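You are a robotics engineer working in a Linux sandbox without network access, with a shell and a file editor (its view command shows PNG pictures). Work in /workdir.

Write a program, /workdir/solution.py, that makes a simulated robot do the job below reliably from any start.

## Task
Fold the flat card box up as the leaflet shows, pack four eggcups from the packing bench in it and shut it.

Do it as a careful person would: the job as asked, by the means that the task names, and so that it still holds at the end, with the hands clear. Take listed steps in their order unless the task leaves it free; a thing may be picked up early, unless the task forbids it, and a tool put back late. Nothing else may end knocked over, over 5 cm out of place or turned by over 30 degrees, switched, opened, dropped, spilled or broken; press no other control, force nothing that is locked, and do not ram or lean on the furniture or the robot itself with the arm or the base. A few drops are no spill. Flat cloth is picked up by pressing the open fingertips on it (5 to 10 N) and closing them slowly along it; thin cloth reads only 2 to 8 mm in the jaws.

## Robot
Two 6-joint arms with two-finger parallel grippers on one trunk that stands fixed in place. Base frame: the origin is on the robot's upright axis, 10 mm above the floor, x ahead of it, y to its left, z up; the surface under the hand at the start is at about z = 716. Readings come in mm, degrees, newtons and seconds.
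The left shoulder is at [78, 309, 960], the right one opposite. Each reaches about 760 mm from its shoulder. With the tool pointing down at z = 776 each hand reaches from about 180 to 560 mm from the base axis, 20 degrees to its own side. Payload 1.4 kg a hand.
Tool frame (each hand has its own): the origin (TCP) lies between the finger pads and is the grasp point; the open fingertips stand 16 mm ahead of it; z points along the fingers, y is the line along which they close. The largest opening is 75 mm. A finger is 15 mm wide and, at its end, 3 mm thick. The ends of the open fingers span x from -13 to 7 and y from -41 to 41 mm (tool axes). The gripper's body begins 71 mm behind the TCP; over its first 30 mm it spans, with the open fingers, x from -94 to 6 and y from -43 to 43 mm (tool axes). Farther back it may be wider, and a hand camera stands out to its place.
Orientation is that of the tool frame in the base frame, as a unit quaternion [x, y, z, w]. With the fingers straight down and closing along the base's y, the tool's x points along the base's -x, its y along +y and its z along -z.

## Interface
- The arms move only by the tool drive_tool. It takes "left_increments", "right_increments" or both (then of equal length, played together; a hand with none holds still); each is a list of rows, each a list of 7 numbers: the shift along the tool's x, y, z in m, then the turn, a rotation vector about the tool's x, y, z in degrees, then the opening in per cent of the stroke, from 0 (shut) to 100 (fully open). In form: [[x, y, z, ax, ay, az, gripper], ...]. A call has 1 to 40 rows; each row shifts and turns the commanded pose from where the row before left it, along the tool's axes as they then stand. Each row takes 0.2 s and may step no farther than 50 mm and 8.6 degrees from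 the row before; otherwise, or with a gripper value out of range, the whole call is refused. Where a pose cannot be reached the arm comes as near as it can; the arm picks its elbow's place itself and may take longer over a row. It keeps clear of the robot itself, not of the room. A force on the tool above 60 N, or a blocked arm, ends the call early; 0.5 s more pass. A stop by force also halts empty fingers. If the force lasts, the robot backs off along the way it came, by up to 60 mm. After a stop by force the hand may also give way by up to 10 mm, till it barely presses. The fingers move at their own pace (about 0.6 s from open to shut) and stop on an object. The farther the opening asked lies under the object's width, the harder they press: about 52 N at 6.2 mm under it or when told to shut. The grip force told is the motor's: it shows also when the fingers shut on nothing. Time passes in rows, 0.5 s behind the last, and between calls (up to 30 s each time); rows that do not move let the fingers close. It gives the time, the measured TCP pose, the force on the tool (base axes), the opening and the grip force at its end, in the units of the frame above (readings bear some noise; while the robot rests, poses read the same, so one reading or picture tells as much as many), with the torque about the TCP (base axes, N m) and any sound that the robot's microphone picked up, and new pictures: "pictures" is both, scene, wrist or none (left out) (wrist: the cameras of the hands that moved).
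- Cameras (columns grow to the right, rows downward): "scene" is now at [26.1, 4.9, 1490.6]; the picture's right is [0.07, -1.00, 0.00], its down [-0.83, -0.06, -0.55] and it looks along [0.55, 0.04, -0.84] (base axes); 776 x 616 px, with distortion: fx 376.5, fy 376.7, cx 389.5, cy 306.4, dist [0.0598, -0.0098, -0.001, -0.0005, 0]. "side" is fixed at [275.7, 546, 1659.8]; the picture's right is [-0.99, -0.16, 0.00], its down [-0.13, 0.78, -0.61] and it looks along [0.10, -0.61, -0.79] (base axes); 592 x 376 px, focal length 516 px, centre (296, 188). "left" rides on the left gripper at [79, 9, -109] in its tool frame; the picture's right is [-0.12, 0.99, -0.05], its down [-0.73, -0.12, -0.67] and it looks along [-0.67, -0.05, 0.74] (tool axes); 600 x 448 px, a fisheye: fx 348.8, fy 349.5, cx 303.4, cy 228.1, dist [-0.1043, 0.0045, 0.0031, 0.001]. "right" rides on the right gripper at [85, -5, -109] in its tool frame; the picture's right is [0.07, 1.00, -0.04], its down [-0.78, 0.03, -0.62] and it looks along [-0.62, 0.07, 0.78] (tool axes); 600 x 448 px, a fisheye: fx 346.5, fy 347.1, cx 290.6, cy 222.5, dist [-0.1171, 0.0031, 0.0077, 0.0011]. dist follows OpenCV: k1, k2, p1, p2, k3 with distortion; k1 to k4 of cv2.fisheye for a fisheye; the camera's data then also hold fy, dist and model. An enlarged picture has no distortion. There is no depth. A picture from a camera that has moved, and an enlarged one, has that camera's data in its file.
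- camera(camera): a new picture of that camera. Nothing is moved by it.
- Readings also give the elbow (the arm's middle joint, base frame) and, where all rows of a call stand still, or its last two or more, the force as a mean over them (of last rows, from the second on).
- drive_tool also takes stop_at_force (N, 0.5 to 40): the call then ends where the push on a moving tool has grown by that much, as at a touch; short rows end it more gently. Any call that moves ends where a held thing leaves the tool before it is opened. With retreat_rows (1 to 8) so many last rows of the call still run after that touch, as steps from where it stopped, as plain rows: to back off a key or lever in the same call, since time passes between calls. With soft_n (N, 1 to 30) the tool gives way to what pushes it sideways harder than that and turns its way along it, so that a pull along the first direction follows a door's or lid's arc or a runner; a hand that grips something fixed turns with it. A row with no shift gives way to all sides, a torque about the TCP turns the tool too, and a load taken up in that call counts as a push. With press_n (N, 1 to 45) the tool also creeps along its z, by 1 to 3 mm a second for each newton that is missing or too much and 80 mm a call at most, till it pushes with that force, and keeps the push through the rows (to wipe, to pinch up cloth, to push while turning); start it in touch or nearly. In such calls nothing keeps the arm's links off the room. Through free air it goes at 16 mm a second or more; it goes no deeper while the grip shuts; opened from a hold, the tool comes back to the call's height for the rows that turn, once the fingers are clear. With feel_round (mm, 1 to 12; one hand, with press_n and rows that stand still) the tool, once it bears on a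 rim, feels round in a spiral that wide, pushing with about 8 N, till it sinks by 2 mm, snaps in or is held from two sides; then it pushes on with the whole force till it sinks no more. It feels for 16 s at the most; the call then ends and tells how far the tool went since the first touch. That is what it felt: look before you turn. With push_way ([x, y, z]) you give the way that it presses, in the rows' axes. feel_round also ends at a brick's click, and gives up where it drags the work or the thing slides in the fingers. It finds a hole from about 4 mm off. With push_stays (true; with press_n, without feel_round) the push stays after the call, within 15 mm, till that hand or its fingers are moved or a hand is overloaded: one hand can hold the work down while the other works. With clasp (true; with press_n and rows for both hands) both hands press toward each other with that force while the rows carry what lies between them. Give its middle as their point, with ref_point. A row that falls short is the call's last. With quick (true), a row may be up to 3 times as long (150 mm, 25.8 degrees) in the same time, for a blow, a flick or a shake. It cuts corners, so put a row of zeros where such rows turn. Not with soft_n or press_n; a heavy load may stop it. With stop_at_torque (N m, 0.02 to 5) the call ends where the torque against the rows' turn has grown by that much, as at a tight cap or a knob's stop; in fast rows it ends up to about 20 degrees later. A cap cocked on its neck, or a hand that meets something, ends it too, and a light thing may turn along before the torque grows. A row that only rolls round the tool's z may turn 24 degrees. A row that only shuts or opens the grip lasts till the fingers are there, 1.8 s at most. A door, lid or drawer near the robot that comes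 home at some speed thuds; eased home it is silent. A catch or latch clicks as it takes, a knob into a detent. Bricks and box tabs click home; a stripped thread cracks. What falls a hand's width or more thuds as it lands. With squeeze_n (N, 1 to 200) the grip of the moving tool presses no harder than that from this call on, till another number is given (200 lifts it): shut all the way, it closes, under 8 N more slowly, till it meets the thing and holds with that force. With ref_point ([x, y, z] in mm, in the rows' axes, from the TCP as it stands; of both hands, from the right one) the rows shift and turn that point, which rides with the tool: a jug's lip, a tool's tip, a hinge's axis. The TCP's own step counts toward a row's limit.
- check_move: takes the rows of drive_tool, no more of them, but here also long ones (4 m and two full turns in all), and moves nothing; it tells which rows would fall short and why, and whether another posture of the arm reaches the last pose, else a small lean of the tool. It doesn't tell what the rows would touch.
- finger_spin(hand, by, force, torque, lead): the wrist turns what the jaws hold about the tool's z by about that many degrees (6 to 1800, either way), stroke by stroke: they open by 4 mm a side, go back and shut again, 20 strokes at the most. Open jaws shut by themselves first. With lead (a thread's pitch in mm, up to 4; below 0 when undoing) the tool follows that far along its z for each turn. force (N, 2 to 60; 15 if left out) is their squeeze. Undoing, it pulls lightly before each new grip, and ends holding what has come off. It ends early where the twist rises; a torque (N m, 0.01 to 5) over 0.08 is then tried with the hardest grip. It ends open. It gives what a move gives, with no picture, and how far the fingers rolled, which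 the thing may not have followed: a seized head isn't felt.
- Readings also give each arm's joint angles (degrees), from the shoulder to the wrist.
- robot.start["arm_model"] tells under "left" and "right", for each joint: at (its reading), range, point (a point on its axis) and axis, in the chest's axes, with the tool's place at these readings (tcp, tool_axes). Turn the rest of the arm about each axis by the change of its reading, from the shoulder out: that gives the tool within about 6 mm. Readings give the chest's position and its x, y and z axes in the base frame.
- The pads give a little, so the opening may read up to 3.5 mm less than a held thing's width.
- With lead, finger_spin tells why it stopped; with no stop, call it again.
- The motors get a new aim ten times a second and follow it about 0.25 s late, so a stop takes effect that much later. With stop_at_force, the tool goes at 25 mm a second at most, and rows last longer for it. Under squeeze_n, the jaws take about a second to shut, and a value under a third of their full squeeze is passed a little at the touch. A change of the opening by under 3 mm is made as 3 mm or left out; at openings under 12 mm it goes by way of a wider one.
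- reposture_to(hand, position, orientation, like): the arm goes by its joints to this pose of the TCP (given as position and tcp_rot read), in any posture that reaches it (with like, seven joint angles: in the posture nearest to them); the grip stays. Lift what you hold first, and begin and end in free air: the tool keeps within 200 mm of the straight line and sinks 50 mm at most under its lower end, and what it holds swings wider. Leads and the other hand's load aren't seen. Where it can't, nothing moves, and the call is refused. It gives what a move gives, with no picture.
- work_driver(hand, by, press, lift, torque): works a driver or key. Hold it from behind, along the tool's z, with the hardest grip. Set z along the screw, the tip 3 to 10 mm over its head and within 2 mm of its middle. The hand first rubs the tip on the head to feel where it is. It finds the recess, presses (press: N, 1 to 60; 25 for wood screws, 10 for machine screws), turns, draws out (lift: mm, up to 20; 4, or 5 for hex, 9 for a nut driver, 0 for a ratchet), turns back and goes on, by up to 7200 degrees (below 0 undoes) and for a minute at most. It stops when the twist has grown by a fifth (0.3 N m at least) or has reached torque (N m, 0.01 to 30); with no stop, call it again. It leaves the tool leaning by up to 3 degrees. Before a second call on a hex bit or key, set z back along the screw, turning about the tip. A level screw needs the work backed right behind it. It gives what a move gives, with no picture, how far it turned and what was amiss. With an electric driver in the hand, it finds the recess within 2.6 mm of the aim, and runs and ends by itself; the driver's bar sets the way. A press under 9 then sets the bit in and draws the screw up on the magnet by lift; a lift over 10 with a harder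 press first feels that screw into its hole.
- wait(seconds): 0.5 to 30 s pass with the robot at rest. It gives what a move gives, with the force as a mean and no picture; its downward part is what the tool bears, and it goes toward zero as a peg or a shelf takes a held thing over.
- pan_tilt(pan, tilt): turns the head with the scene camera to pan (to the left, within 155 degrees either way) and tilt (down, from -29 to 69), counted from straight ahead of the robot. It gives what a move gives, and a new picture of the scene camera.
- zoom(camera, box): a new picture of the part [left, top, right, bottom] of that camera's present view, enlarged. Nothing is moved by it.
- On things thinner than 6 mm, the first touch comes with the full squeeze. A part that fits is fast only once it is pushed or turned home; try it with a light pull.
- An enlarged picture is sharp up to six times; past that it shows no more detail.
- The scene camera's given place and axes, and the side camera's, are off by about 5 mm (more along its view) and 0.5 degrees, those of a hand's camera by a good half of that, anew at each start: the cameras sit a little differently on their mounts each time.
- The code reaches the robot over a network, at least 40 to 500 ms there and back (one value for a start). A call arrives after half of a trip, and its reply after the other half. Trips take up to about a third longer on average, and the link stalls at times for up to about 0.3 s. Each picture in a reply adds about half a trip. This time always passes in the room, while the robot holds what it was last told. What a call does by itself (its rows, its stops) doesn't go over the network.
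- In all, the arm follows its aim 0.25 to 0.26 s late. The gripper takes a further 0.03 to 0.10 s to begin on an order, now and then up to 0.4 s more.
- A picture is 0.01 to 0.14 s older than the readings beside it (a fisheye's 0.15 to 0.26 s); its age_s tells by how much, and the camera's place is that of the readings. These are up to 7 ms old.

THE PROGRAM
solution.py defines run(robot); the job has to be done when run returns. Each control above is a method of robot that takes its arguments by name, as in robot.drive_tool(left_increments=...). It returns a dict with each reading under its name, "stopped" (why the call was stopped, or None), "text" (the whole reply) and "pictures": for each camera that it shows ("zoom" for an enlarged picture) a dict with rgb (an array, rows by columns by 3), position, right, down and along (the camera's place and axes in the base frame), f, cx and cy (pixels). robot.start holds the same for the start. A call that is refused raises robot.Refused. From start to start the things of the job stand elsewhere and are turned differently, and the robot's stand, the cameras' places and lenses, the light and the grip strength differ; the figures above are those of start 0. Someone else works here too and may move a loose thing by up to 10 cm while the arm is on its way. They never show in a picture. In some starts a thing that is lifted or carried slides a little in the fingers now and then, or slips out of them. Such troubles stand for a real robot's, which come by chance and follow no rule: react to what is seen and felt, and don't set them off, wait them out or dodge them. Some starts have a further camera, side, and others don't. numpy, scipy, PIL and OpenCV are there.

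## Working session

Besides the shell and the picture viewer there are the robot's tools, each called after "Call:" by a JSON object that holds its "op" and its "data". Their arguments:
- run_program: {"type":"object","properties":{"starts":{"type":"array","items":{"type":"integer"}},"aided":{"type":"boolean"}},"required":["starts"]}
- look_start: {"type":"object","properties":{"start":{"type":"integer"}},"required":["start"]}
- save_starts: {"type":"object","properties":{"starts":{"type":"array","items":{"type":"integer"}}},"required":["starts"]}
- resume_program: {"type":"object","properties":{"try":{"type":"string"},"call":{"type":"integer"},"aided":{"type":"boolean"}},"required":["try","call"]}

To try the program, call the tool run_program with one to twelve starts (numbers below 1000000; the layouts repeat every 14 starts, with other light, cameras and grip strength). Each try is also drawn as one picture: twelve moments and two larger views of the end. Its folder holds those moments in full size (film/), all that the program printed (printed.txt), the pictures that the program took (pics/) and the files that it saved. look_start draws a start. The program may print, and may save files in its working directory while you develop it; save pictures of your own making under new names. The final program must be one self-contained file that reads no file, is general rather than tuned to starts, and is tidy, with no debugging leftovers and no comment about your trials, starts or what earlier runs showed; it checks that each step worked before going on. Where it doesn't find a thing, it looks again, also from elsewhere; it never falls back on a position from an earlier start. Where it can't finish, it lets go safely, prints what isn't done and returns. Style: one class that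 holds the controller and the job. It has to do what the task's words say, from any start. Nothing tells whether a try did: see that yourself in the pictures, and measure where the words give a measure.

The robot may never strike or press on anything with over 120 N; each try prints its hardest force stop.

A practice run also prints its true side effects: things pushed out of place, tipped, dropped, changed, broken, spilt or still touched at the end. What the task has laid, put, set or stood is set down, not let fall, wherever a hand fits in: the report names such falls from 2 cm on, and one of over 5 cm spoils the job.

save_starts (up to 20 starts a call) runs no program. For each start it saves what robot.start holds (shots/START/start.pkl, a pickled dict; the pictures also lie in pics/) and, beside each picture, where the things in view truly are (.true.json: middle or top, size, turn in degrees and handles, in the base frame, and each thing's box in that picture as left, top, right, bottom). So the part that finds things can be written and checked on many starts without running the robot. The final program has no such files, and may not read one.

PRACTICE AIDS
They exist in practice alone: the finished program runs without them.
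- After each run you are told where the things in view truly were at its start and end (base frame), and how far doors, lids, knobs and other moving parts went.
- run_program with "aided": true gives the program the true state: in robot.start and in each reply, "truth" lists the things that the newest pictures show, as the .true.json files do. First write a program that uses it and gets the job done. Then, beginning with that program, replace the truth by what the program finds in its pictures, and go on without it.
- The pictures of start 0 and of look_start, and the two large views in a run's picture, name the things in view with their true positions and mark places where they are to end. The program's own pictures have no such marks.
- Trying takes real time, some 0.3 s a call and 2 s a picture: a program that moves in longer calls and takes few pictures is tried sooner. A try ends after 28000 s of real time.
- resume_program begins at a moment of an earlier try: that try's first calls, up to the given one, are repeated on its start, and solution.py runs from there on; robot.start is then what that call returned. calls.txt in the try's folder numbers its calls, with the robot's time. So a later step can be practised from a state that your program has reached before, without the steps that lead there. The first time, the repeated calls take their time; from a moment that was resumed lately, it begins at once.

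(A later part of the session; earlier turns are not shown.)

```bash
cd /workdir && cat src/b_kin.py src/c_move.py
```

```text
    # ------------------------------------------------------------------ kinematics

    def chain(self, hand, q, flaws=None):
        """TCP and tool axes, then each joint's point and axis and each link's turn, at joint angles q."""
        m = self.model[hand]
        axes, shift, points, pivots, links = np.eye(3), np.zeros(3), [], [], []
        for i, (point, axis) in enumerate(zip(m["point"], m["axis"])):
            points.append(axes @ point + shift)
            pivots.append(axes @ axis)
            links.append(axes)
            step = turn(axis * (q[i] - m["at"][i]))
            if flaws is not None:
                shift = shift + axes @ flaws[i, :3]
                step = turn(flaws[i, 3:]) @ step
            shift, axes = shift + axes @ (point - step @ point), axes @ step
        return axes @ m["tcp"] + shift, axes @ m["axes"], np.array(points), np.array(pivots), links

    def weight_torques(self, hand, q):
        """Roughly what the arm's own weight loads its three pitch joints with, in N m."""
        _, axes, points, pivots, _ = self.chain(hand, q)
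        centres = np.array([points[1] + points[2], points[2] + points[3], points[3] + points[5],
                            2 * points[5] + 40 * axes[:, 2]]) / 2
        weights, outward = np.array([14.0, 10.0, 8.0, 7.0]), skew(pivots[1]) @ EZ
        return np.array([weights[j:] @ ((centres[j:] - points[j + 1]) @ outward) for j in range(3)]) / 1000

    def true_pose(self, hand, q):
        """Where the TCP truly is at readings q, by the estimate of the arm's errors."""
        errors = self.state[ARM[hand]]
        bent = q + errors[:6]
        bent[1:4] += errors[6:9] * self.weight_torques(hand, q)
        return self.chain(hand, bent, errors[9:].reshape(6, 6))[:2]

    def error_slopes(self, hand, q, point):
        """How a point that rides on the tool shifts and turns with each of the arm's errors (6 by 45)."""
        _, _, points, pivots, links = self.chain(hand, q)
        joints = np.vstack([np.radians(np.cross(pivots, point - points)).T, pivots.T])
        blocks = [joints, joints[:, 1:4] * self.weight_torques(hand, q)]
        for origin, link in zip(points, links):
            blocks.append(np.block([[link, -np.radians(skew(point - origin)) @ link], [np.zeros((3, 3)), link]]))
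        return np.hstack(blocks)

    def solve(self, hand, point, axes, q=None, pose=None):
        """The joint angles that put the fingertips at point with these axes, and the miss that is left."""
        m = self.model[hand]
        pose = pose or self.true_pose
        if q is None:
            way = bearing(point - m["point"][0])
            roll = (way - bearing(np.cross(axes[:, 1], EZ) - axes[:, 0]) + 180) % 360 - 180
            q = np.array([way * m["axis"][0, 2], 45, 90, 40, 90, np.clip(roll, -110, 110) * m["axis"][0, 2]])
        for _ in range(25):
            tcp, now = pose(hand, q)[:2]
            tip = tcp + now @ TIP
            miss = np.r_[point - tip, 200 * np.radians(turn_vector(axes @ now.T))]
            if np.linalg.norm(miss) < 0.05:
                break
            _, _, points, pivots, _ = self.chain(hand, q)
            slopes = np.vstack([np.cross(pivots, tip - points).T, 200 * pivots.T])
            step = np.degrees(np.linalg.solve(slopes.T @ slopes + 10 * np.eye(6), slopes.T @ miss))
            last, q = q, np.clip(q + step * min(1, 25 / np.abs(step).max()), *m["range"].T)
            q[2] = max(q[2], 20)
            if np.abs(q - last).max() < 0.003:
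                break
        return q, float(np.linalg.norm(miss))

    def leeway(self, hand, way):
        """How many degrees the joints keep from their ends and the elbow from straight; below 0 out of reach."""
        q, miss = self.solve(hand, way.point, way.axes)
        return -miss if miss > 1 else min(np.abs(self.model[hand]["range"] - q[:, None]).min(), (q[2] - 20) / 2)

    def read_pose(self, hand):
        return np.array(self.reply[hand + "_position"]), Rotation.from_quat(self.reply[hand + "_tcp_rot"]).as_matrix()

    def joints(self, hand):
        """The joints' readings, made finer by the reading of the tool's pose."""
        tcp, axes = self.read_pose(hand)
        rough = np.array(self.reply[hand + "_joint angles"])[JOINTS]
        return self.solve(hand, tcp + axes @ TIP, axes, rough, self.chain)[0]

    def posture(self, hand):
        """The joint angles without what the load has added to their readings."""
        return self.joints(hand) - FLEX * STIFFNESS * self.strain(hand)

    def tip(self, hand, q=None):
        """Where the fingertips truly are, and the tool's axes."""
        tcp, axes = self.true_pose(hand, self.posture(hand) if q is None else q)
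        return tcp + axes @ TIP, axes

    def levers(self, hand, q):
        tcp, axes, points, pivots, _ = self.chain(hand, q)
        return np.hstack([np.cross(pivots, tcp + axes @ TIP - points), pivots])

    def strain(self, hand):
        """How far each joint is behind what it was told."""
        q, (tcp, axes) = self.joints(hand), self.aim[hand]
        return self.solve(hand, tcp + axes @ TIP, axes, q, self.chain)[0] - q

    def felt(self, hand):
        """The force that the fingertips exert, from how far the soft joints have given way."""
        q, force = self.joints(hand), self.force[hand]
        give = self.levers(hand, q) / STIFFNESS[:, None]
        more = self.strain(hand) - self.slack_slopes(hand, q) @ self.slack[hand][0] - give @ force
        return force[:3] + np.linalg.lstsq(give[:, :3] / LAG[:, None], more / LAG, rcond=None)[0]

    @staticmethod
    def tool_balls(grip):
        """Balls (x, y, z, radius) that cover a hand in its tool frame: 24 for the gripper, then camera and wrist."""
        finger = [(0, 1, 10, 6), (-3, 2, -2, 8), (-3, 5, -18, 10), (-22, 5, -18, 10), (-6, 10, -36, 13),
                  (-34, 8, -36, 13), (-8, 12, -58, 16), (-44, 12, -58, 16), (-80, 12, -60, 16)]
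        return np.array([(x, s * (y + grip / 2), z, r) for s in (1, -1) for x, y, z, r in finger]
                        + [(x, y, -82, 24) for x in (-10, -44, -78) for y in (-27, 27)]
                        + [(87, 0, -120, 24), (50, 0, -122, 12), (25, 0, -122, 12), (0, 0, -122, 12),
                           (-44, 0, -110, 34), (-44, 0, -145, 34), (-44, 0, -178, 34)], float)

    def hang(self, axes):
        """How far the lowest part of a hand with these axes hangs below the middle of its fingertips."""
        balls = self.tool_balls(STROKE)
        return (balls[:, 3] - (balls[:, :3] - TIP) @ axes[2]).max()

    def balls(self, hand, q, grip, pose=None):
        """Balls that cover the hand and then the arm."""
        tcp, axes, points, pivots, _ = self.chain(hand, q)
        tcp, axes = pose or (tcp, axes)
        tool = self.tool_balls(grip)
        tool[:, :3] = tcp + tool[:, :3] @ axes.T
        neck = tcp + axes @ [-44, 0, -206]
        ahead = pivots[4] * np.sign(pivots[4] @ (points[4] - neck))
        above = np.cross(unit(points[3] - points[2]), pivots[2])
        arm = [(*neck + 30 * ahead, 36), (*neck + 65 * ahead, 40), (*(points[3] + points[4]) / 2, 36)]
        arm += [(*points[3] + t * (points[2] + 60 * above - points[3]), 43) for t in np.linspace(0, 1, 8)]
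        arm += [(*points[2] + t * (points[1] - points[2]), 48) for t in np.linspace(0, 1, 7)]
        return np.vstack([tool, arm])

    @staticmethod
    def gap(first, second):
        return (np.linalg.norm(first[:, None, :3] - second[:, :3], axis=2) - first[:, None, 3] - second[:, 3]).min()

    @staticmethod
    def trunk_gap(balls):
        """How far the hand keeps from the plate that carries the arms."""
        x, _, z, r = balls[:34].T
        return (np.hypot(np.maximum(x - 155, 0), np.maximum(z - 850, 0)) - r).min()

    # ------------------------------------------------------------------ motion

    def play(self, tracks, **options):
        """Drives the hands along steps of (joint angles, opening, force), leading friction and load by the aim."""
        for hand, other in OTHER.items():
            if other not in tracks and self.force[other][2] < -10:      # a hand that holds braces against the other
                tracks = {**tracks, other: [(self.goal[other], self.grip[other],
                                             np.r_[-0.6 * force[:2], self.force[other][2:]])
                                            for _, _, force in tracks[hand]]}
        rows = [(i, row) for i, step in enumerate(zip(*tracks.values())) for row in self.rows(dict(zip(tracks, step)))]
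        for first in range(0, len(rows), 40):
            self.call("drive_tool", **options,
                      **{hand + "_increments": [row[hand] for _, row in rows[first:first + 40]] for hand in tracks})
            trouble = self.reply["stopped"] or next((key for key in self.reply if "out of reach" in key), None)
            if trouble:
                for hand in tracks:
                    self.aim[hand], self.goal[hand], self.force[hand] = self.read_pose(hand), self.joints(hand), FREE
                    self.slack[hand] = (self.slack[hand][0] * np.repeat((1, 1, 0), 6), SLACK[1] / 4)
                if "held thing" not in trouble:
                    raise RuntimeError(f"a move was cut short: {trouble}")
                done = rows[min(first + int(re.search(r"\d+", trouble)[0]), len(rows)) - 1][0]
                return self.play({hand: track[done + 1:] or track[-1:] for hand, track in tracks.items()}, **options)

    def rows(self, step):
        """The robot's rows that take the hands on to a step."""
        moves = {}
        for hand, (q, grip, force) in step.items():
            self.lead[hand] = np.clip(self.lead[hand] + 12 * (q - self.goal[hand]), -1, 1)
            self.goal[hand], self.grip[hand], self.force[hand] = q, grip, force
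            told = (q + self.slack_slopes(hand, q) @ self.slack[hand][0]
                    + self.levers(hand, q) @ force * (1 / STIFFNESS + FLEX))
            told = np.clip(told, *(self.model[hand]["range"] + (3, -3)).T)
            told[2] = max(told[2], 24)
            (start, was), self.aim[hand] = self.aim[hand], self.chain(hand, told)[:2]
            moves[hand] = (was.T @ (self.aim[hand][0] - start), turn_vector(was.T @ self.aim[hand][1]))
        parts = 1 + int(np.max(np.linalg.norm(list(moves.values()), axis=2) / (49, 8.5)))
        return [{hand: np.r_[shift @ turn(spin * i / parts) / parts / 1000, spin / parts,
                             100 * self.grip[hand] / STROKE].tolist() for hand, (shift, spin) in moves.items()}
                for i in range(parts)]

    def call(self, control, **arguments):
        reply = getattr(self.robot, control)(**arguments)
        if "left_position" in reply:
            self.reply = reply
        return reply

    def move(self, ways, pace=20.0, **options):
        """Takes the hands through their lists of ways in straight lines, in step, by pace mm a row."""
        tracks = {hand: [] for hand in ways}
        last = {hand: Way(*self.tip(hand, self.goal[hand]), self.grip[hand], self.force[hand]) for hand in ways}
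        for k in range(max(len(w) for w in ways.values())):
            ahead = {hand: w[min(k, len(w) - 1)] for hand, w in ways.items()}
            spins = {hand: turn_vector(last[hand].axes.T @ way.axes) for hand, way in ahead.items()}
            parts = 1 + int(max(max(np.linalg.norm(way.point - last[hand].point) / pace,
                                    np.linalg.norm(spins[hand]) / min(7.0, pace)) for hand, way in ahead.items()))
            for hand, way in ahead.items():
                old, q = last[hand], tracks[hand][-1][0] if tracks[hand] else self.goal[hand]
                way = way._replace(grip=old.grip if way.grip is None else way.grip)
                for t in np.arange(1, parts + 1) / parts:
                    q, miss = self.solve(hand, old.point + t * (way.point - old.point),
                                         old.axes @ turn(t * spins[hand]), q)
                    if miss > 3:
                        raise RuntimeError(f"the {hand} hand cannot reach {way.point.round()}")
                    tracks[hand].append((q, way.grip, old.force + t * (way.force - old.force)))
                last[hand] = way
        self.play(tracks, **options)

    def swing(self, hand, way):
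        """Takes a hand through free air by its joints, without letting it dip."""
        start, (end, miss) = self.goal[hand], self.solve(hand, way.point, way.axes)
        if miss > 3:
            raise RuntimeError(f"the {hand} hand cannot reach {way.point.round()}")
        path = np.linspace(start, end, 3 + int(np.abs((end - start) / [4, 4, 5, 6, 6, 7]).max()))
        poses = [self.tip(hand, q) for q in path]
        heights = np.array([point[2] - self.hang(axes) for point, axes in poses])
        lifts = np.maximum(np.linspace(heights[0], heights[-1], len(path)) - heights, 0)
        self.play({hand: [(self.solve(hand, point + lift * EZ, axes, q)[0],
                           self.grip[hand] if way.grip is None else way.grip, FREE)
                          for q, (point, axes), lift in zip(path, poses, lifts)][1:]})
        self.gauge_slack(hand)

    def slack_slopes(self, hand, q):
        """How the joints' shortfall in free air grows with their friction, their sag and the aim's offset."""
        _, _, points, pivots, _ = self.chain(hand, q)
        twists = np.vstack([np.radians(np.cross(pivots, (400, 0, 760) - points)).T, pivots.T])
        return np.hstack([np.diag(self.lead[hand]), np.eye(6), np.linalg.inv(twists)])

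    def gauge_slack(self, hand):
        """Learns from the shortfall that a move through free air has left."""
        q, (slack, doubt) = self.goal[hand], self.slack[hand]
        slopes, scatter = self.slack_slopes(hand, q), np.linalg.inv(self.levers(hand, q).T) * np.repeat((30, 0.15), 3)
        gain = doubt @ slopes.T @ np.linalg.inv(slopes @ doubt @ slopes.T + scatter @ scatter.T + 0.02 * np.eye(6))
        self.slack[hand] = (slack + gain @ (self.strain(hand) - slopes @ slack),
                            doubt - gain @ slopes @ doubt + SLACK[1] / 400)
```

```bash
cd /workdir && cat src/d_see.py
```

```text
    # ------------------------------------------------------------------ the estimate

    def frames(self, state=None):
        """For each panel, the turn and shift that take points of the flat blank to the room."""
        state = self.state if state is None else state
        frames = {"floor": (turn(state[BOX[3]] * EZ), state[BOX[:3]])}
        for name in CREASES:
            parent, pivot, axis, _ = PANELS[name]
            pivot, step = np.array([*pivot, THICK / 2]), turn(np.array([*axis, 0]) * state[FOLD[name]])
            axes, shift = frames[parent]
            frames[name] = (axes @ step, shift + axes @ (pivot - step @ pivot))
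        return frames

    def spot(self, x, y, z=0.0):
        """A point of the box frame in the room."""
        return self.state[BOX[:3]] + turn(self.state[BOX[3]] * EZ) @ [x, y, z]

    def shoot(self, camera, box=None):
        """A new picture, with what is needed to tell where it was truly taken from."""
        if box is None:
            picture = self.call("camera", camera=camera)["pictures"][camera]
        else:
            picture = self.call("zoom", camera=camera, box=[int(v) for v in box])["pictures"]["zoom"]
        place = np.array(picture["position"], float)
        axes = Rotation.from_matrix(np.array([picture["right"], picture["down"], picture["along"]]).T).as_matrix()
        picture = dict(picture, camera=camera, told=(place, axes))
        if camera in HANDS:
            tcp, tool = self.read_pose(camera)
            picture.update(q=self.posture(camera), told=(tool.T @ (place - tcp), tool.T @ axes))
        picture["arms"] = {hand: (self.posture(hand), self.reply[hand + "_opening"]) for hand in HANDS}
        return picture

    def eye(self, picture):
        """A picture's true place and axes, and how these shift and turn with the unknowns."""
        camera, (place, axes) = picture["camera"], picture["told"]
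        error = self.state[MOUNT[camera]] + self.state[JITTER]
        place, axes = place + axes @ error[:3], axes @ turn(error[3:])
        slopes = np.zeros((6, UNKNOWNS))
        if camera in HANDS:
            tcp, tool = self.true_pose(camera, picture["q"])
            place, axes = tcp + tool @ place, tool @ axes
            slopes[:, ARM[camera]] = self.error_slopes(camera, picture["q"], place)
        slopes[:, MOUNT[camera]] = slopes[:, JITTER] = np.kron(np.eye(2), axes)
        return place, axes, slopes

    def pixels(self, picture, points):
        place, axes, _ = self.eye(picture)
        return project(picture, (points - place) @ axes)

    def pixel_slopes(self, picture, points, owners=None):
        """How the pixels of points move with the unknowns (points by 2 by unknowns); owners names their panels."""
        place, axes, slopes = self.eye(picture)
        rays = points - place
        lens = np.stack([project(picture, (rays + e / 2) @ axes) - project(picture, (rays - e / 2) @ axes)
                         for e in np.eye(3)], -1)
        moves = np.radians(np.cross(rays[:, :, None], slopes[None, 3:], axis=1)) - slopes[:3]
        if owners is not None:
            moves[:, :, BOX[:3]] += np.eye(3)
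            moves[:, :, BOX[3]] += np.radians(np.cross(EZ, points - self.state[BOX[:3]]))
            for name, (turned, shift) in list(self.frames().items())[1:]:
                riders = np.isin(owners, branch(name))
                pivot, axis = turned @ [*PANELS[name][1], THICK / 2] + shift, turned @ [*PANELS[name][2], 0]
                moves[riders, :, FOLD[name]] = np.radians(np.cross(axis, points[riders] - pivot))
        return lens @ moves

    def correct(self, prior, slopes, misses, weights):
        """One step from the present estimate to the best fit of prior and misses; gives the doubt that is left."""
        root = np.linalg.cholesky(self.doubt + 1e-9 * np.eye(UNKNOWNS))
        scaled = (slopes * np.sqrt(weights)[:, None]) @ root
        doubt = root @ np.linalg.inv(np.eye(UNKNOWNS) + scaled.T @ scaled) @ root.T
        self.state = prior + doubt @ slopes.T @ (weights * (misses + slopes @ (self.state - prior)))
        return (doubt + doubt.T) / 2

    def forget(self, unknowns, spreads, values=None):
        self.doubt[unknowns], self.doubt[:, unknowns] = 0, 0
        self.doubt[unknowns, unknowns] = np.square(spreads)
        if values is not None:
            self.state[unknowns] = values

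    def arm_balls(self, picture):
        """The balls of both arms that may hide things in a picture."""
        if "balls" not in picture:
            balls = [self.balls(hand, q, grip, self.true_pose(hand, q)) for hand, (q, grip) in picture["arms"].items()]
            picture["balls"] = np.vstack([b[:24] if hand == picture["camera"] else b for hand, b in zip(HANDS, balls)])
        return picture["balls"]

    def behind_arms(self, picture, place, points):
        balls = self.arm_balls(picture)
        centres, reach = balls[:, :3] - place, np.linalg.norm(points - place, axis=1)[:, None]
        along = unit(points - place) @ centres.T
        return ((np.sum(centres ** 2, 1) - along ** 2 < (1.15 * balls[:, 3] + 3) ** 2)
                & (along > 0) & (along < reach + 10)).any(1)

    def outline(self, picture, place, state, names=PANELS):
        """The card's edges in view, where a face that looks upward ends: points, the ways off it, and panels."""
        frames, folds = self.frames(state), np.r_[state[list(FOLD.values())], 90]
        points, outs, tangents, owners = [], [], [], []
        for name in EDGES.keys() & names:
            (middle, out, crease), (axes, shift) = EDGES[name], frames[name]
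            sharp = np.abs(folds[crease]) > 40
            middle, out = middle[sharp] @ axes.T + shift, out[sharp] @ axes.T
            face = axes[:, 2] * np.sign((place - shift - THICK / 2 * axes[:, 2]) @ axes[:, 2]) + 0 * out
            on_end = (np.sum((place - middle) * out, 1) > 0) & (out[:, 2] > face[:, 2]) & (out[:, 2] > 0.3)
            for chosen, side, way in ((~on_end & (face[:, 2] > 0.3), 1, out), (on_end, 1, face), (on_end, -1, -face)):
                points.append((middle + side * THICK / 2 * face)[chosen])
                outs.append(way[chosen])
                tangents.append(np.cross(out, face)[chosen])
                owners += [name] * chosen.sum()
        points, outs, tangents, owners = np.vstack(points), np.vstack(outs), np.vstack(tangents), np.array(owners)
        hidden = self.behind_arms(picture, place, points)
        for i, (name, (axes, shift)) in enumerate(frames.items()):
            start, end = (points + 0.4 * outs - shift) @ axes, (place - shift) @ axes
            for level in (0, THICK):
                t = (level - start[:, 2]) / (end[2] - start[:, 2] + 1e-9)
                hidden |= (t > 1e-3) & (t < 1) & (panel_at(start + t[:, None] * (end - start)) == i) & (owners != name)
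        return points[~hidden], outs[~hidden], tangents[~hidden], owners[~hidden]

    def edge_pixels(self, picture, state=None, names=PANELS):
        """The edges in view as points, panels, pixels and the picture's directions from light to dark."""
        place, axes, _ = self.eye(picture)
        points, outs, tangents, owners = self.outline(picture, place, self.state if state is None else state, names)
        at, off, along = (project(picture, (points + step - place) @ axes) for step in (0, outs, tangents))
        across = unit((along - at)[:, ::-1] * (1, -1))
        across *= np.sign(np.sum((off - at) * across, 1))[:, None]
        inside = ((at > 4) & (at < np.array(picture["rgb"].shape[1::-1]) - 5)).all(1)
        inside &= unit(points - place) @ axes[:, 2] > 0.6
        return points[inside], owners[inside], at[inside], across[inside]

    @staticmethod
    def lightness(picture, blur):
        return np.log(cv2.GaussianBlur(picture["rgb"][..., 0].astype(np.float32), (0, 0), blur) + 40)

    def fit(self, picture):
        """Corrects the estimate by the card's edges in a picture; gives how many were found, of how many."""
        self.forget(JITTER, np.repeat((0.8, 0.2) if picture["camera"] in HANDS else (0.2, 0.02), 3), 0)
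        light, prior = self.lightness(picture, 0.9), self.state.copy()
        for span in (24, 16, 10, 6, 4, 3):
            points, owners, at, across = self.edge_pixels(picture)
            if len(points) < 20:
                self.state = prior
                return 0, len(points)
            slopes = np.einsum("ni,niu->nu", across, self.pixel_slopes(picture, points, owners))
            limit = np.minimum(span, 3 + 3 * np.sqrt(np.sum(slopes @ self.doubt * slopes, 1)))
            steps = np.arange(-span - 1.5, span + 1.6, 0.25)
            profile = np.exp(sample(light, at[:, None] + steps[:, None] * across[:, None]))
            drop = np.nan_to_num(profile[:, :-12] - profile[:, 12:]) * (np.abs(steps[6:-6]) <= limit[:, None])
            misses = steps[6:-6][drop.argmax(1)]
            found = (drop.max(1) > 12) & (np.abs(misses) < limit - 0.3)
            guess, left = self.state, misses
            for scale in (span, span / 2, span / 4, span / 4):
                self.state = guess
                doubt = self.correct(prior, slopes, misses, found / (1 + (left / scale) ** 2) ** 2 / (2 * scale) ** 2)
                left = misses - slopes @ (self.state - guess)
        good = int(np.sum(found & (np.abs(left) < 1.5)))
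        self.last = (at + misses[:, None] * across, found & (np.abs(left) < 1.5), at, self.state[JITTER].copy())
        if good < max(20, 0.4 * len(points)):
            self.state = prior
            return 0, len(points)
        self.doubt, self.state[JITTER] = doubt, 0
        return good, len(points)

    def gauge_mount(self, hand):
        """Corrects a hand camera's place on its bracket by where it sees the fingertips over the card."""
        whole = self.shoot(hand)
        for side in (1, -1):
            tcp, tool = self.true_pose(hand, whole["q"])
            apex = (tcp + tool @ [6.5, side * (self.reply[hand + "_opening"] / 2 + 1.5), TIP[2]])[None]
            picture = self.shoot(hand, np.tile(self.pixels(whole, apex)[0], 2) + (-52, -39, 52, 39))
            light = cv2.GaussianBlur(picture["rgb"][..., 0], (0, 0), 2)
            _, labels = cv2.connectedComponents(np.uint8(light < np.mean(np.percentile(light, (3, 70)))))
            rows, columns = np.nonzero(labels == np.bincount(labels[-1], minlength=2)[1:].argmax() + 1)
            if len(rows) < 2000 or rows.min() < 5:
                continue
            seen = np.array([columns[rows < rows.min() + 15].mean(), rows.min()])
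            slopes = self.pixel_slopes(picture, apex)[0]
            slopes[:, np.r_[ARM[hand], JITTER]] = 0
            self.doubt = self.correct(self.state, slopes, seen - self.pixels(picture, apex)[0], np.full(2, 1 / 16))

    def bench_map(self, picture, lift=0.0):
        """The picture as seen from straight above; the pixel at row r and column c shows MAP_ORIGIN + 2 (r, c)."""
        x, y = np.meshgrid(MAP_ORIGIN[0] + 2.0 * np.arange(400), MAP_ORIGIN[1] + 2.0 * np.arange(800), indexing="ij")
        at = self.pixels(picture, np.stack([x, y, np.full_like(x, self.state[BOX[2]] + lift)], -1)).astype(np.float32)
        return cv2.remap(picture["rgb"].astype(np.float32), at[..., 0], at[..., 1], cv2.INTER_LINEAR)

    def find_blank(self, picture):
        """Sets the box's place to where the flat blank's shape best fits a light, yellow patch; gives that fit."""
        view = self.bench_map(picture)
        yellow = cv2.copyMakeBorder(np.clip(1.5 * view[..., 0] - view[..., 2] - 0.3 * view[..., 1], 0, None),
                                    170, 170, 170, 170, cv2.BORDER_REPLICATE)
        grid = np.stack(np.meshgrid(*[2.0 * np.arange(-190, 191)] * 2, indexing="ij"), -1).reshape(-1, 2)
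        best = 0
        for angle in np.arange(-60, 60.1, 2.5):
            shape = np.float32(panel_at(grid @ turn(angle * EZ)[:2, :2]) >= 0).reshape(381, 381)
            kernel = shape - cv2.GaussianBlur(shape, (0, 0), 6)
            _, score, _, at = cv2.minMaxLoc(cv2.matchTemplate(yellow, 2 * kernel / np.abs(kernel).sum(), cv2.TM_CCORR))
            if score > best:
                best, self.state[BOX[[0, 1, 3]]] = score, (*MAP_ORIGIN + 2 * (np.array(at[::-1]) + 20), angle)
        self.forget(BOX[[0, 1, 3]], (30, 30, 5))
        return best

    def overview(self):
        """An enlarged picture of the box from the head."""
        corners = np.array([axes @ [*p, 0] + shift for name, (axes, shift) in self.frames().items()
                            for p in PANELS[name][3]])
        at = self.pixels(self.scene, corners)
        half = max(np.ptp(at, axis=0) / (2, 1.6)) + 22
        return self.shoot("scene", np.tile((at.min(0) + at.max(0)) / 2, 2) + half * np.array([-1, -0.8, 1, 0.8]))
```

```bash
cd /workdir && sed -n 1,230p src/e_act.py
```

```text
    # ------------------------------------------------------------------ ways of the hands

    def way(self, point, axes, grip=None, force=(0, 0, 0), at=(0, 0, 0)):
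        """A way that is given in the box frame; the force acts at an offset from the fingertips' middle."""
        box = turn(self.state[BOX[3]] * EZ)
        return Way(self.spot(*point), box @ axes, grip, np.r_[box @ force, box @ np.cross(at, force)])

    def local(self, point):
        return turn(-self.state[BOX[3]] * EZ) @ (point - self.state[BOX[:3]])

    def obstacles(self):
        """Small balls that cover the box, and larger ones for the things about it."""
        balls = list(self.things)
        for name, (axes, shift) in self.frames().items():
            corners = np.array([(*p, THICK / 2) for p in PANELS[name][3]]) @ axes.T + shift
            for a, b in zip(corners, np.roll(corners, 1, 0)):
                balls += [(*p, THICK / 2) for p in np.linspace(a, b, 2 + int(np.linalg.norm(b - a) / 12))]
        return np.array(balls)

    def margin(self, hand, ways, obstacles, least=-np.inf):
        """The least room that an arm has at these ways, in its joints and from all that is about it."""
        other = self.balls(OTHER[hand], self.goal[OTHER[hand]], self.grip[OTHER[hand]])
        q, room = None, np.inf
        for way in ways:
            q, miss = self.solve(hand, way.point, way.axes, q, self.chain)
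            if miss > 1:
                return -50 - miss
            balls = self.balls(hand, q, self.grip[hand] if way.grip is None else way.grip)
            body = np.delete(balls, [0, 1, 2, 9, 10, 11], 0)
            rooms = np.array([1.2 * np.abs(self.model[hand]["range"] - q[:, None]).min() - 6, 0.6 * (q[2] - 25),
                              (body[:, 2] - body[:, 3]).min() - self.state[BOX[2]] + 4, self.gap(body, obstacles) + 6,
                              self.trunk_gap(balls) / 2 - 3, self.gap(balls, other) / 2 - 3])
            self.rooms = np.minimum(rooms, self.rooms if room < np.inf else rooms)  # DEV
            room = min(room, -4 * np.log(np.exp(-rooms / 4).sum()))
            if room <= least:
                break
        return room

    def choose(self, hand, options, ways, ample=15):
        """The first option whose ways leave the arm ample room, or else the one that leaves it the most."""
        obstacles, best, most = self.obstacles(), None, -np.inf
        for option in options:
            room = self.margin(hand, ways(option), obstacles, most)
            if room > most:
                best, most = option, room
            if room > ample:
                break
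        return best

    @staticmethod
    def pointings(hand, *pushes):
        """Tool axes for a shut hand that comes from its own side; first those whose fingers overhang least."""
        side = -1 if hand == "left" else 1
        edges = np.array([(x, y, -1) for x in (0, -0.89) for y in (-0.19, 0.19)])

        def overhang(axes):
            rising = edges @ axes.T
            return max(0, *(np.max(rising @ heading(push) / rising[:, 2]) for push in pushes))

        return sorted((down(side * toward + yaw, lean, side * toward) for lean in (25, 35, 15)
                       for toward in range(15, 121, 15) for yaw in (0, -25, 25, -50, 50, -75, 75)), key=overhang)

    def here(self, hand):
        return Way(*self.tip(hand, self.goal[hand]), self.grip[hand], self.force[hand])

    def above(self, way, height=SAFE):
        level = max(way.point[2], self.state[BOX[2]] + height + self.hang(way.axes))
        return way._replace(point=np.r_[way.point[:2], level], force=FREE)

    def rise(self, hand, height=SAFE):
        way = self.here(hand)
        self.move({hand: [way._replace(force=way.force / 2), way._replace(force=FREE), self.above(way, height)]})

    def visit(self, hand, way, height=SAFE):
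        """Takes a hand up, over and down to a way."""
        if self.here(hand).point[2] < self.above(self.here(hand), height).point[2] - 3:
            self.rise(hand, height)
        self.swing(hand, self.above(way, height))
        self.move({hand: [way]})

    def retire(self, hand):
        """Takes a hand out of the other's way and out of the head's view."""
        side = 1 if hand == "left" else -1
        self.rise(hand)
        self.swing(hand, Way(np.array([200, side * 560, self.state[BOX[2]] + 230]), down(side * 60)))

    def hold(self, hand, x, y, force=24):
        """Pins the card to the bench with shut fingers."""
        side = -1 if hand == "left" else 1
        axes = down(side * -5, 35, side * 70)
        self.visit(hand, self.way((x, y, 15), axes, 0))
        force = min(force, 22 / np.abs(self.levers(hand, self.goal[hand])[:, 2] / STIFFNESS).max())
        self.move({hand: [self.way((x, y, THICK + 3), axes, 0, (0, 0, -share * force))
                          for share in (0, 0.2, 0.5, 1)]}, 6)

    # ------------------------------------------------------------------ creases

    def finger(self, point, axes, grip, side, force=(0, 0, 0)):
        """The way that puts the lowest corner of the pad on a side at a point of the box frame."""
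        at = axes[:, 1] * np.sign(axes[:, 1] @ side) * grip / 2 - axes[:, 0] * np.clip(60 * axes[2, 0], -7, 6)
        return self.way(point - at, axes, grip, force, at)

    def stance(self, hand, crease, out, width, roll):
        """Tool axes with the pads along a crease that lies on the bench, and the place on it to work at."""
        def placed(option):
            flip, tilt, along = option
            axes = turn(roll * heading(out + 90)) @ down(out + 90 * flip, tilt, out + 90 * flip)
            return axes, np.r_[crease, 0] + along * heading(out + 90 * flip)

        def ways(option):
            axes, foot = placed(option)
            return [self.finger(foot + u * heading(out) + z * EZ, axes, 60, heading(out))
                    for u, z in ((width + 8, 0), (width + 8, SAFE), (-0.7 * width, 15))]

        return placed(self.choose(hand, [(f, t, a) for t in (20, 30, 10, 40) for f in (1, -1)
                                         for a in (0, -20, -40, 20)], ways, 8))

    def prise(self, hand, crease, out, width, top=52):
        """Pinches a flat panel's edge against a finger that stands behind its crease, and rolls it up."""
        def jaws(option, angle, grip, press=0.0, share=0.85, off=0.0, lift=0.0):
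            flip, tilt, along = option
            span = width + 11 if off == 0 else grip
            outer = (width * heading(angle)[0] + off) * heading(out) + width * heading(angle)[1] * EZ
            inner = (width + off - span) * heading(out) + THICK * EZ
            axes = (turn(np.degrees(np.arcsin(unit(outer - inner)[2])) * heading(out - 90))
                    @ down(out + 90 * flip, tilt, out + 90 * flip))
            foot = np.r_[crease, lift + 7 * np.sin(np.radians(tilt))] + along * heading(out + 90)
            return self.way(foot + (inner + outer) / 2, axes, grip, -press * EZ, share * (inner - outer) / 2)

        option = self.choose(hand, [(f, t, a) for t in (0, 5, 10) for f in (1, -1) for a in (0, -20, 20)],
                             lambda o: [jaws(o, 0, STROKE, off=8, lift=15), jaws(o, top, STROKE)], -1)
        snug, wide = width + 11, min(STROKE, width + 28)
        self.visit(hand, jaws(option, 25, wide, off=8, lift=40))
        self.move({hand: [jaws(option, 0, wide, off=8, lift=10)]})
        self.move({hand: [jaws(option, -1, wide, press, 0, off=8) for press in (0, 3, 5)]
                   + [jaws(option, -1, snug, 5, 0)] * 3}, 5)
        self.move({hand: [jaws(option, -1, snug, k * PRESS, 0.85 * k) for k in (0.4, 0.7, 1)]}, 5)
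        self.move({hand: [jaws(option, -1, 0, PRESS)] * 4}, 5, squeeze_n=SQUEEZE)
        self.pad("pinch", hand, crease, out)
        for A in ((0, 2, 4, 7, 10, 13, 16, 20), range(24, top + 1, 4)):
            self.move({hand: [jaws(option, a, 0, PRESS) for a in A]})
            self.pad("a %d" % A[-1], hand, crease, out)
        self.move({hand: [jaws(option, a, 0, PRESS) for a in np.arange(top, 0.5 * top, -6)]})
        self.move({hand: [jaws(option, 0.5 * top, wide, press) for press in (PRESS / 2, 0, 0)]
                   + [jaws(option, 0.5 * top, wide, off=8, lift=z) for z in (5, 40)]}, squeeze_n=200)
        self.pad("off", hand, crease, out)

    def bend(self, hand, crease, out, width, start, top, press=0.0, dwell=0):
        """Pushes a panel that stands at start over to top and lets it come back slowly."""
        axes, foot = self.stance(hand, crease, out, width, 0)
        reach = width - 12

        def pad(angle, torque=0.0, off=0.0, press=0.0):
            c, s = heading(angle)[:2]
            if angle <= 90:
                u, z, force = width * c + THICK / 2, max(4, width * s - 12), np.array([-1, 0]) / (width * max(s, 0.6))
            else:
                u, z, force = reach * c + THICK / 2 * s, reach * s + THICK / 2 * (1 - c), np.array([-s, c]) / reach
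            return self.finger(foot + (u + off) * heading(out) + z * EZ, axes, 50, heading(out),
                               (torque * force[0] - 0.6 * s * press) * heading(out) + (torque * force[1] - press) * EZ)

        self.visit(hand, pad(start, off=9))
        torque = MOMENT
        self.move({hand: [pad(start, k * torque) for k in (0, 0.3, 0.6, 0.8)]
                   + [pad(a, torque) for a in np.linspace(start, 105, 13)]}, 8)
        for _ in range(3):
            self.pad("torque %.0f" % torque, hand, crease, out)
            behind = (self.local(self.tip(hand)[0]) - self.local(pad(105).point)) @ heading(out)
            if behind < 4:
                break
            torque += 0.12 * min(behind, 10) * reach
            self.move({hand: [pad(105, torque)] * 2})
        self.move({hand: [pad(a, torque) for a in np.arange(110, top, 6)]
                   + [pad(top, torque, press=k * press) for k in (0, 0.5, 1)]}, 8)
        if dwell:
            self.call("wait", seconds=dwell)
        self.pad("bent", hand, crease, out)
        self.move({hand: [pad(top * (KEEP + k * (1 - KEEP)), torque * max(k, 0)) for k in np.arange(1, -0.25, -0.1)]}, 8)
        self.pad("off", hand, crease, out)
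        self.rise(hand)

    def tuck(self, hand, across, along, top=157):
        """One finger takes an ear round its crease, low down at first; then the other backs the side from outside."""
        start = self.state[FOLD[("far" if across > 0 else "near") + (" front ear" if along > 0 else " back ear")]]
        out, ahead = across * EX, along * EY
        crease = 80 * out + 83 * ahead

        def jaws(tilt, angle, push=0.0, off=0.0):
            c, s = heading(angle)[:2]
            low = np.interp(angle, (-30, 5, 40, 70), (0, 1, 1, 0))
            inner = 4 - 40 * s + 5 * c + off
            grip = max(0, np.interp(angle, (110, top), (22, 1)) - inner) * np.interp(angle, (45, 70), (0, 1))
            axes = down((28 * low * across - 90) * along, tilt, -90 * along)
            point = crease + inner * out + (40 * c + 5 * s + 15 - 7 * low) * ahead + (20 - 11 * low) * EZ
            return self.finger(point, axes, grip, -out, -push * (c * out + s * ahead) * np.interp(angle, (130, top), (1, 0)))

        tilt = self.choose(hand, (40, 33, 47),
                           lambda t: [self.above(jaws(t, start, off=20)), jaws(t, 5), jaws(t, 40), jaws(t, top)], 6)
        self.visit(hand, jaws(tilt, start, off=20))
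        self.move({hand: [jaws(tilt, a, 0.7) for a in np.linspace(start, 30, 8)]}, 10)
        self.pad('30', hand, crease[:2], 90 - 90 * across, -1)
        self.move({hand: [jaws(tilt, a, 1) for a in np.linspace(38, top, 16)]}, 10)
        self.call("wait", seconds=4)
        self.pad("top", hand, crease[:2], 90 - 90 * across, -1)
        self.move({hand: [jaws(tilt, a, (a - 80) / (top - 80)) for a in np.linspace(top, 75, 9)]}, 10)
        self.pad("off", hand, crease[:2], 90 - 90 * across, -1)
        self.rise(hand)

    def card(self, name, point, **folds):
        """Where a point of the flat blank would be in the box frame with these folds, and its panel's axes."""
        state = self.state.copy()
        state[BOX], state[[FOLD[crease] for crease in folds]] = 0, list(folds.values())
        axes, shift = self.frames(state)[name]
        return axes @ point + shift, axes

    def hem(self, front, roll):
        """The outside of the front wall and the inner wall: the ridge between them, and the axes of each."""
        rim = np.interp(roll, (20, 50, 140, 180), (2, 12, 18, 85))
        ridge, inner = self.card("inner", (0, 144.5, 0), front=front, rim=rim, inner=roll - rim)
        return ridge, turn(front * EX), inner

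    def raise_front(self, hand):
        """Shut fingers wedge under the inner wall's edge and push the front wall upright."""
        def wedge(tilt, front, share=1.0, off=0.0):
            ridge, _, inner = self.hem(front, 8 + 32 * share)
            return self.finger(ridge + 34 * inner[:, 1] + off * EY, turn(-35 * EX) @ down(0, tilt, 0), 0, -EY,
                               share * MOMENT / 90 * unit([0, -1, 0.9 - front / 70]))

        tilt = self.choose(hand, (10, 20, 30), lambda t: [wedge(t, 0), wedge(t, 85)], 6)
        self.visit(hand, wedge(tilt, 0, 0, 25))
```

```bash
cd /workdir && sed -n 230,430p src/e_act.py; cat src/f_job.py
```

```text
        self.visit(hand, wedge(tilt, 0, 0, 25))
        self.move({hand: [wedge(tilt, front, min(1, front / 10)) for front in range(0, 86, 5)]}, 8)
        self.call("wait", seconds=6)
        self.pad("up", hand, (0, 86.5), 90, -1)
        self.move({hand: [wedge(tilt, 35 + 50 * k, k) for k in np.linspace(1, 0, 8)]}, 10)
        self.pad("off", hand, (0, 86.5), 90, -1)

    def crease_hem(self, hand):
        """The jaws take the inner wall by its faces and break its crease."""
        def jaws(tilt, front, roll, grip, torques=(0, 0), depth=22):
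            ridge, _, inner = self.hem(front, roll)
            force = np.cross(EX, ridge - 86.5 * EY) * MOMENT * (torques[0] - torques[1]) / 58 ** 2
            way = self.way(ridge + inner @ [0, depth, THICK / 2], turn((front + roll - 90) * EX) @ down(0, tilt, 0),
                           grip, force, -depth * inner[:, 1])
            return way._replace(force=way.force + np.r_[0, 0, 0, MOMENT * torques[1] * heading(self.state[BOX[3]])])

        tilt = self.choose(hand, (10, 20, 30), lambda t: [jaws(t, 47, 20, 70), jaws(t, 26, 96, 0)], 6)
        self.visit(hand, jaws(tilt, 47, 20, 70, depth=65), 130)
        self.move({hand: [jaws(tilt, 47, 20, 70)] + [jaws(tilt, 47, 20, 0)] * 4}, 10)
        self.pad("pinch", hand, (0, 86.5), 90, -1)
        self.move({hand: [jaws(tilt, 38, 55, 0, (0, 0.7)), jaws(tilt, 26, 96, 0, (-0.2, 0.6))]}, 6)
        self.call("wait", seconds=5)
        self.pad("broken", hand, (0, 86.5), 90, -1)
        self.move({hand: [jaws(tilt, 45, 55, 0), jaws(tilt, 64, 44, 0, (0.3, -0.1))]}, 6)
        self.pad("up", hand, (0, 86.5), 90, -1)
        self.move({hand: [jaws(tilt, 45, 55, 0)] + [jaws(tilt, 45, 55, 60)] * 3 + [jaws(tilt, 45, 55, 60, depth=70)]}, 8)
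        self.pad("off", hand, (0, 86.5), 90, -1)

    def roll_hem(self, hand):
        """One finger backs the front wall, the other rolls the inner wall over the ears; then the jaws pinch both."""
        stages = np.array([(44, 74, 60, 12), (62, 85, 54, 0), (72, 95, 38, 0), (72, 112, 24, 0), (76, 140, 8, 0),
                           (88, 162, 0, 0)])  # the front wall's angle, the roll, the hand's lean, the outer finger's gap

        def jaws(tilt, stage, off=0.0):
            front, roll, lean, gap = (np.interp(stage, range(len(stages)), v) for v in stages.T)
            ridge, wall, inner = self.hem(front, roll)
            point, across = ridge + 33 * inner[:, 1], turn(-lean * EX) @ EY
            force = np.interp(roll, (60, 115), (0, 0.7)) * MOMENT / 33 * inner[:, 2]
            force += max(0, MOMENT * (front - 45) / 43 - np.cross(point - 86.5 * EY, force)[0]) / 46 * wall[:, 2]
            grip = ((wall @ [0, 53, -THICK / 2] + (0, 86.5, THICK / 2) - point)
                    @ (across if front + lean < 90 else wall[:, 2] / (wall[:, 2] @ across)))
            return self.finger(point + (13, off, 0), turn(-lean * EX) @ down(0, tilt, 0), grip + gap, -EY, force * (off == 0))

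        tilt = self.choose(hand, (10, 20, 30), lambda t: [jaws(t, 0, 45), jaws(t, 2), jaws(t, 5)], 6)
        self.visit(hand, jaws(tilt, 0, 45), 130)
        self.move({hand: [jaws(tilt, 0, 1)]}, 8)
        self.pad("s 0", hand, (0, 86.5), 90, -1)
        self.move({hand: [jaws(tilt, k) for k in np.arange(1, 25) / 6]}, 8)
        self.pad("s 4", hand, (0, 86.5), 90, -1)
        pinch = [self.way((20, min(83.5, 91 - grip / 2), z), down(0, tilt, 0), grip, (0, 0, -press))
                 for z, grip, press in ((38, 30, 5), (32, 30, 6), (28, 27, 6), (27, 23, 4), (27, 19, 3), (27, 0, 6))]
        self.move({hand: pinch + pinch[-1:] * 3}, 4, squeeze_n=30)
        self.pad("shut", hand, (0, 86.5), 90, -1)

    def latch_hem(self):
        """The right hand stops the inner wall's foot; the left one lets go of it and presses it down by its rim."""
        def stop(y, z, force=(0, 0, 0)):
            return self.way((-35, wall + y, z), down(-15, 55, 75), 0, force)

        self.rise("right", 15)
        wall = self.local(self.tip("left")[0])[1]
        self.move({"right": [stop(-30, 15), stop(-8, 10), stop(-7, 9, (0, 2, 0))]}, 12)
        self.move({"right": [stop(-7, 6, (0, 4, -press)) for press in (2, 5, 9.5, 9.5)]}, 6)
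        self.pad("stop", "right", (0, 86.5), 90, 1)
        self.pad("left", "left", (0, 86.5), 90, -1)
        x, wall, _ = self.local(self.tip("left")[0])
        axes = turn(-self.state[BOX[3]] * EZ) @ self.here("left").axes
        self.move({"left": [self.way((x, wall, z), axes, 26) for z in (27, 27, 27, 27, 70)]}, squeeze_n=200)
        self.pad("up", "left", (0, 86.5), 90, -1)
        self.move({"left": [self.way((x, wall - 1.5, z), axes, 0, (0, 0, -press))
                            for z, press in ((70, 0), (66, 0), (58, 0), (57, 10))]}, 4)
        self.pad("10", "left", (0, 86.5), 90, -1)
        for press in (20, 30, 40):
            self.move({"left": [self.way((x, wall - 1.5, 55), axes, 0, (0, 0, -press))]}, 4)
            self.pad("%d" % press, "left", (0, 86.5), 90, -1)
        self.call("wait", seconds=6)
        self.pad("wait", "left", (0, 86.5), 90, -1)
        self.rise("left")
        self.pad("off", "left", (0, 86.5), 90, -1)
        self.move({"right": [stop(-8, 6), stop(-25, 15)]})
        self.pad("off", "left", (0, 86.5), 90, -1)

    def raise_back(self):
        """One finger gets under the end of the lid and lifts it until the back wall is upright."""
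        flap = self.state[FOLD["flap"]]

        def under(back, push=0.0, off=0.0):
            name, y = ("flap", -324) if flap < 35 else ("lid", -287)
            point, _ = self.card(name, (0, y, -3), back=back, lid=back / 6)
            return self.finger(np.array([0, point[1] - off, max(point[2] - 3, 3)]), turn(50 * EX) @ down(0, 10, 0),
                               70, -EY, push * turn(-back * EX) @ (0, 0.5, 1))

        self.visit("right", under(0, off=45))
        self.move({"right": [under(0)]}, 8)
        self.move({"right": [under(back, 0.7) for back in range(0, 91, 5)]}, 12)
        self.pad("up", "right", (0, -86.5), -90, 1)
        self.move({"right": [under(back) for back in (75, 60, 45, 35)]}, 15)
        self.pad("rest", "right", (0, -86.5), -90, 1)

    def lay_lid(self):
        """The other finger takes the lid back down to the bench."""
        def over(back, push=0.0, off=0.0):
            point, axes = self.card("lid", (0, -287, THICK + off), back=back, lid=back / 10)
            return self.finger(point, down(0, 10, 0), STROKE, EY, -push * axes[:, 2])

        self.move({"right": [over(55, off=10)] + [over(back, 0.5) for back in range(50, -1, -10)] + [over(0, 3)]}, 15)
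        self.move({"right": [over(15, off=5)]})
        self.pad("flat", "right", (0, -86.5), -90, -1)

    def shut_lid(self):
        """The right hand brings the lid over and backs the box; the left one tucks the flap in and presses it home."""
        def behind(angle, push=0.0, brace=0.0, off=0.0):
            back = min(90, angle / 1.15)
            point, axes = self.card("lid", (0, -197, -off), back=back, lid=angle - back)
            force = push * unit(axes[:, 2] * (1, np.interp(angle, (140, 160), (1, 0)), 1)) + brace * EY
            return self.finger(point, turn(np.interp(angle, (90, 163), (55, 36)) * EX) @ down(0, 5, 0), STROKE, EY, force)

        def ahead(y, z, force=(0, 0, 0)):
            return self.way((0, y, z), turn(-50 * EX) @ down(0, 5, 0), 0, force)

        def on_flap(angle, flap, share, off=0.0):
            point, axes = self.card("flap", (0, -324, -2 - off), back=90, lid=angle - 90, flap=flap)
            force = share * MOMENT / 25 * axes[:, 2]
            return {"left": ahead(*point[1:], force), "right": behind(angle, 1.5, -force[1])}

        def both(steps, pace):
            self.move({hand: [step[hand] for step in steps] for hand in HANDS}, pace)
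            self.pad("R", "right", (0, -86.5), -90, 1)
            self.pad("L", "left", (0, 86.5), 90, 1)

        rest, flap = self.state[[FOLD["back"], FOLD["lid"]]].sum(), self.state[FOLD["flap"]]
        self.visit("left", ahead(105, 42))
        self.move({"right": [behind(rest - 15, off=40)], "left": [ahead(91, 42)]})
        steps = []
        for angle in np.linspace(rest, 163, 24):
            push = np.interp(angle, (rest, 100, 115), (0, 1.3, 2.2))
            steps.append({"right": behind(angle, push),
                          "left": ahead(91, 42, -push * np.interp(angle, (110, 160), (1, 0)) * EY)})
        both(steps[:10], 6)
        both(steps[10:17], 6)
        both(steps[17:], 6)
        self.move({"left": [ahead(125, 55), ahead(125, 100), on_flap(163, flap, 0, 10)["left"]]})
        both([on_flap(163, flap + k * (105 - flap), min(1, 0.3 + k)) for k in np.linspace(0, 1, 10)], 5)
        self.shoot("left")
        both([on_flap(angle, 105, 1) for angle in (166, 169, 171)], 4)
        both([on_flap(171, 88, share) for share in (0.6, 0.3, 0)] + [on_flap(171, 88, 0, 8)], 4)
        self.move({"left": [ahead(90, 95), ahead(55, 90)] + [ahead(55, z, -push * EZ) for z, push in ((75, 0), (55, 8), (53, 12))]}, 6)
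        self.pad("home", "left", (0, 86.5), 90, 1)
        for hand in HANDS:
            self.rise(hand)
            self.pad("off", hand, (0, 86.5), 90, 1)

    # ------------------------------------------------------------------ carrying

    def drag(self, hand, grasp, place):
        """Presses two fingertips on the card at grasp and slides the box to place (x, y, turn)."""
        start = self.state[BOX].copy()
        end = np.array([*place[:2], start[2], place[2]])

        def fingers(axes, share, press=0.0, lift=0.0):
            self.state[BOX] = start + share * (end - start)
            way = self.way((*grasp, THICK + 7 * abs(axes[2, 0]) + lift), axes, STROKE, (0, 0, -press))
            self.state[BOX] = start
            return way

        axes = self.choose(hand, [down(yaw, lean, yaw) for yaw in range(-90, 91, 15) for lean in (0, 10, 20, 30)],
                           lambda a: [self.above(fingers(a, 0)), fingers(a, 0), fingers(a, 1)])
        self.visit(hand, fingers(axes, 0, lift=12))
        pull = np.r_[2.5 * unit(fingers(axes, 1).point - fingers(axes, 0).point), 0, 0, 0]
        self.move({hand: [fingers(axes, 0, press) for press in (0, 5, 10, 10)]}, 6)
        ways = [fingers(axes, share, 10) for share in (0.1, 1)]
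        self.move({hand: [way._replace(force=way.force + pull) for way in ways] + [ways[1]]}, 10)
        self.rise(hand)
        self.state[BOX] = end

    def carry(self, hand, cup, place):
        """Takes the eggcup that stands at cup and sets it down at place."""
        def jaws(foot, yaw, lean, grip):
            yaw += self.state[BOX[3]]
            return Way(foot + 15 * EZ + (0.5 + 15 * np.tan(np.radians(lean))) * heading(yaw), down(yaw, lean, yaw), grip)

        def ways(foot, grip):
            return lambda option: [jaws(foot, *option, grip), self.above(jaws(foot, *option, grip))]

        yaws = sorted(range(-135, 91, 15), key=lambda yaw: abs(yaw - bearing(cup - self.model[hand]["point"][0])))
        pick = self.choose(hand, [(yaw, lean) for lean in (0, 10, 20, 30, 38) for yaw in yaws], ways(cup, STROKE), 8)
        put = self.choose(hand, [(yaw, pick[1]) for yaw in (0, -90, -45)], ways(place, 60), 8)
        self.visit(hand, jaws(cup, *pick, STROKE))
        self.move({hand: [jaws(cup, *pick, 0)] * 3}, squeeze_n=15)
        width = self.reply[hand + "_opening"]
        self.visit(hand, jaws(place + 10 * EZ, *put, 0))
        self.move({hand: [jaws(place - 2 * EZ, *put, 0)]}, 4)
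        self.move({hand: [jaws(place - 2 * EZ, *put, width + 10)] * 2}, squeeze_n=200)
        self.rise(hand)
    # ------------------------------------------------------------------ the job

    def calibrate(self, hand, spots):
        """Learns an arm's errors from pictures of the flat blank, taken over these spots in various postures."""
        side, obstacles, chance = -1 if hand == "left" else 1, self.obstacles(), np.random.default_rng(0)
        for x, y in spots:
            for _ in range(60):
                toward = side * chance.uniform(0, 130)
                axes = down(toward + chance.uniform(-80, 80), chance.uniform(10, 45), toward)
                way = self.way((x, y, SAFE), axes, STROKE)
                if self.margin(hand, [way], obstacles) > 10:
                    self.swing(hand, way)
                    self.fit(self.shoot(hand))
                    break
```

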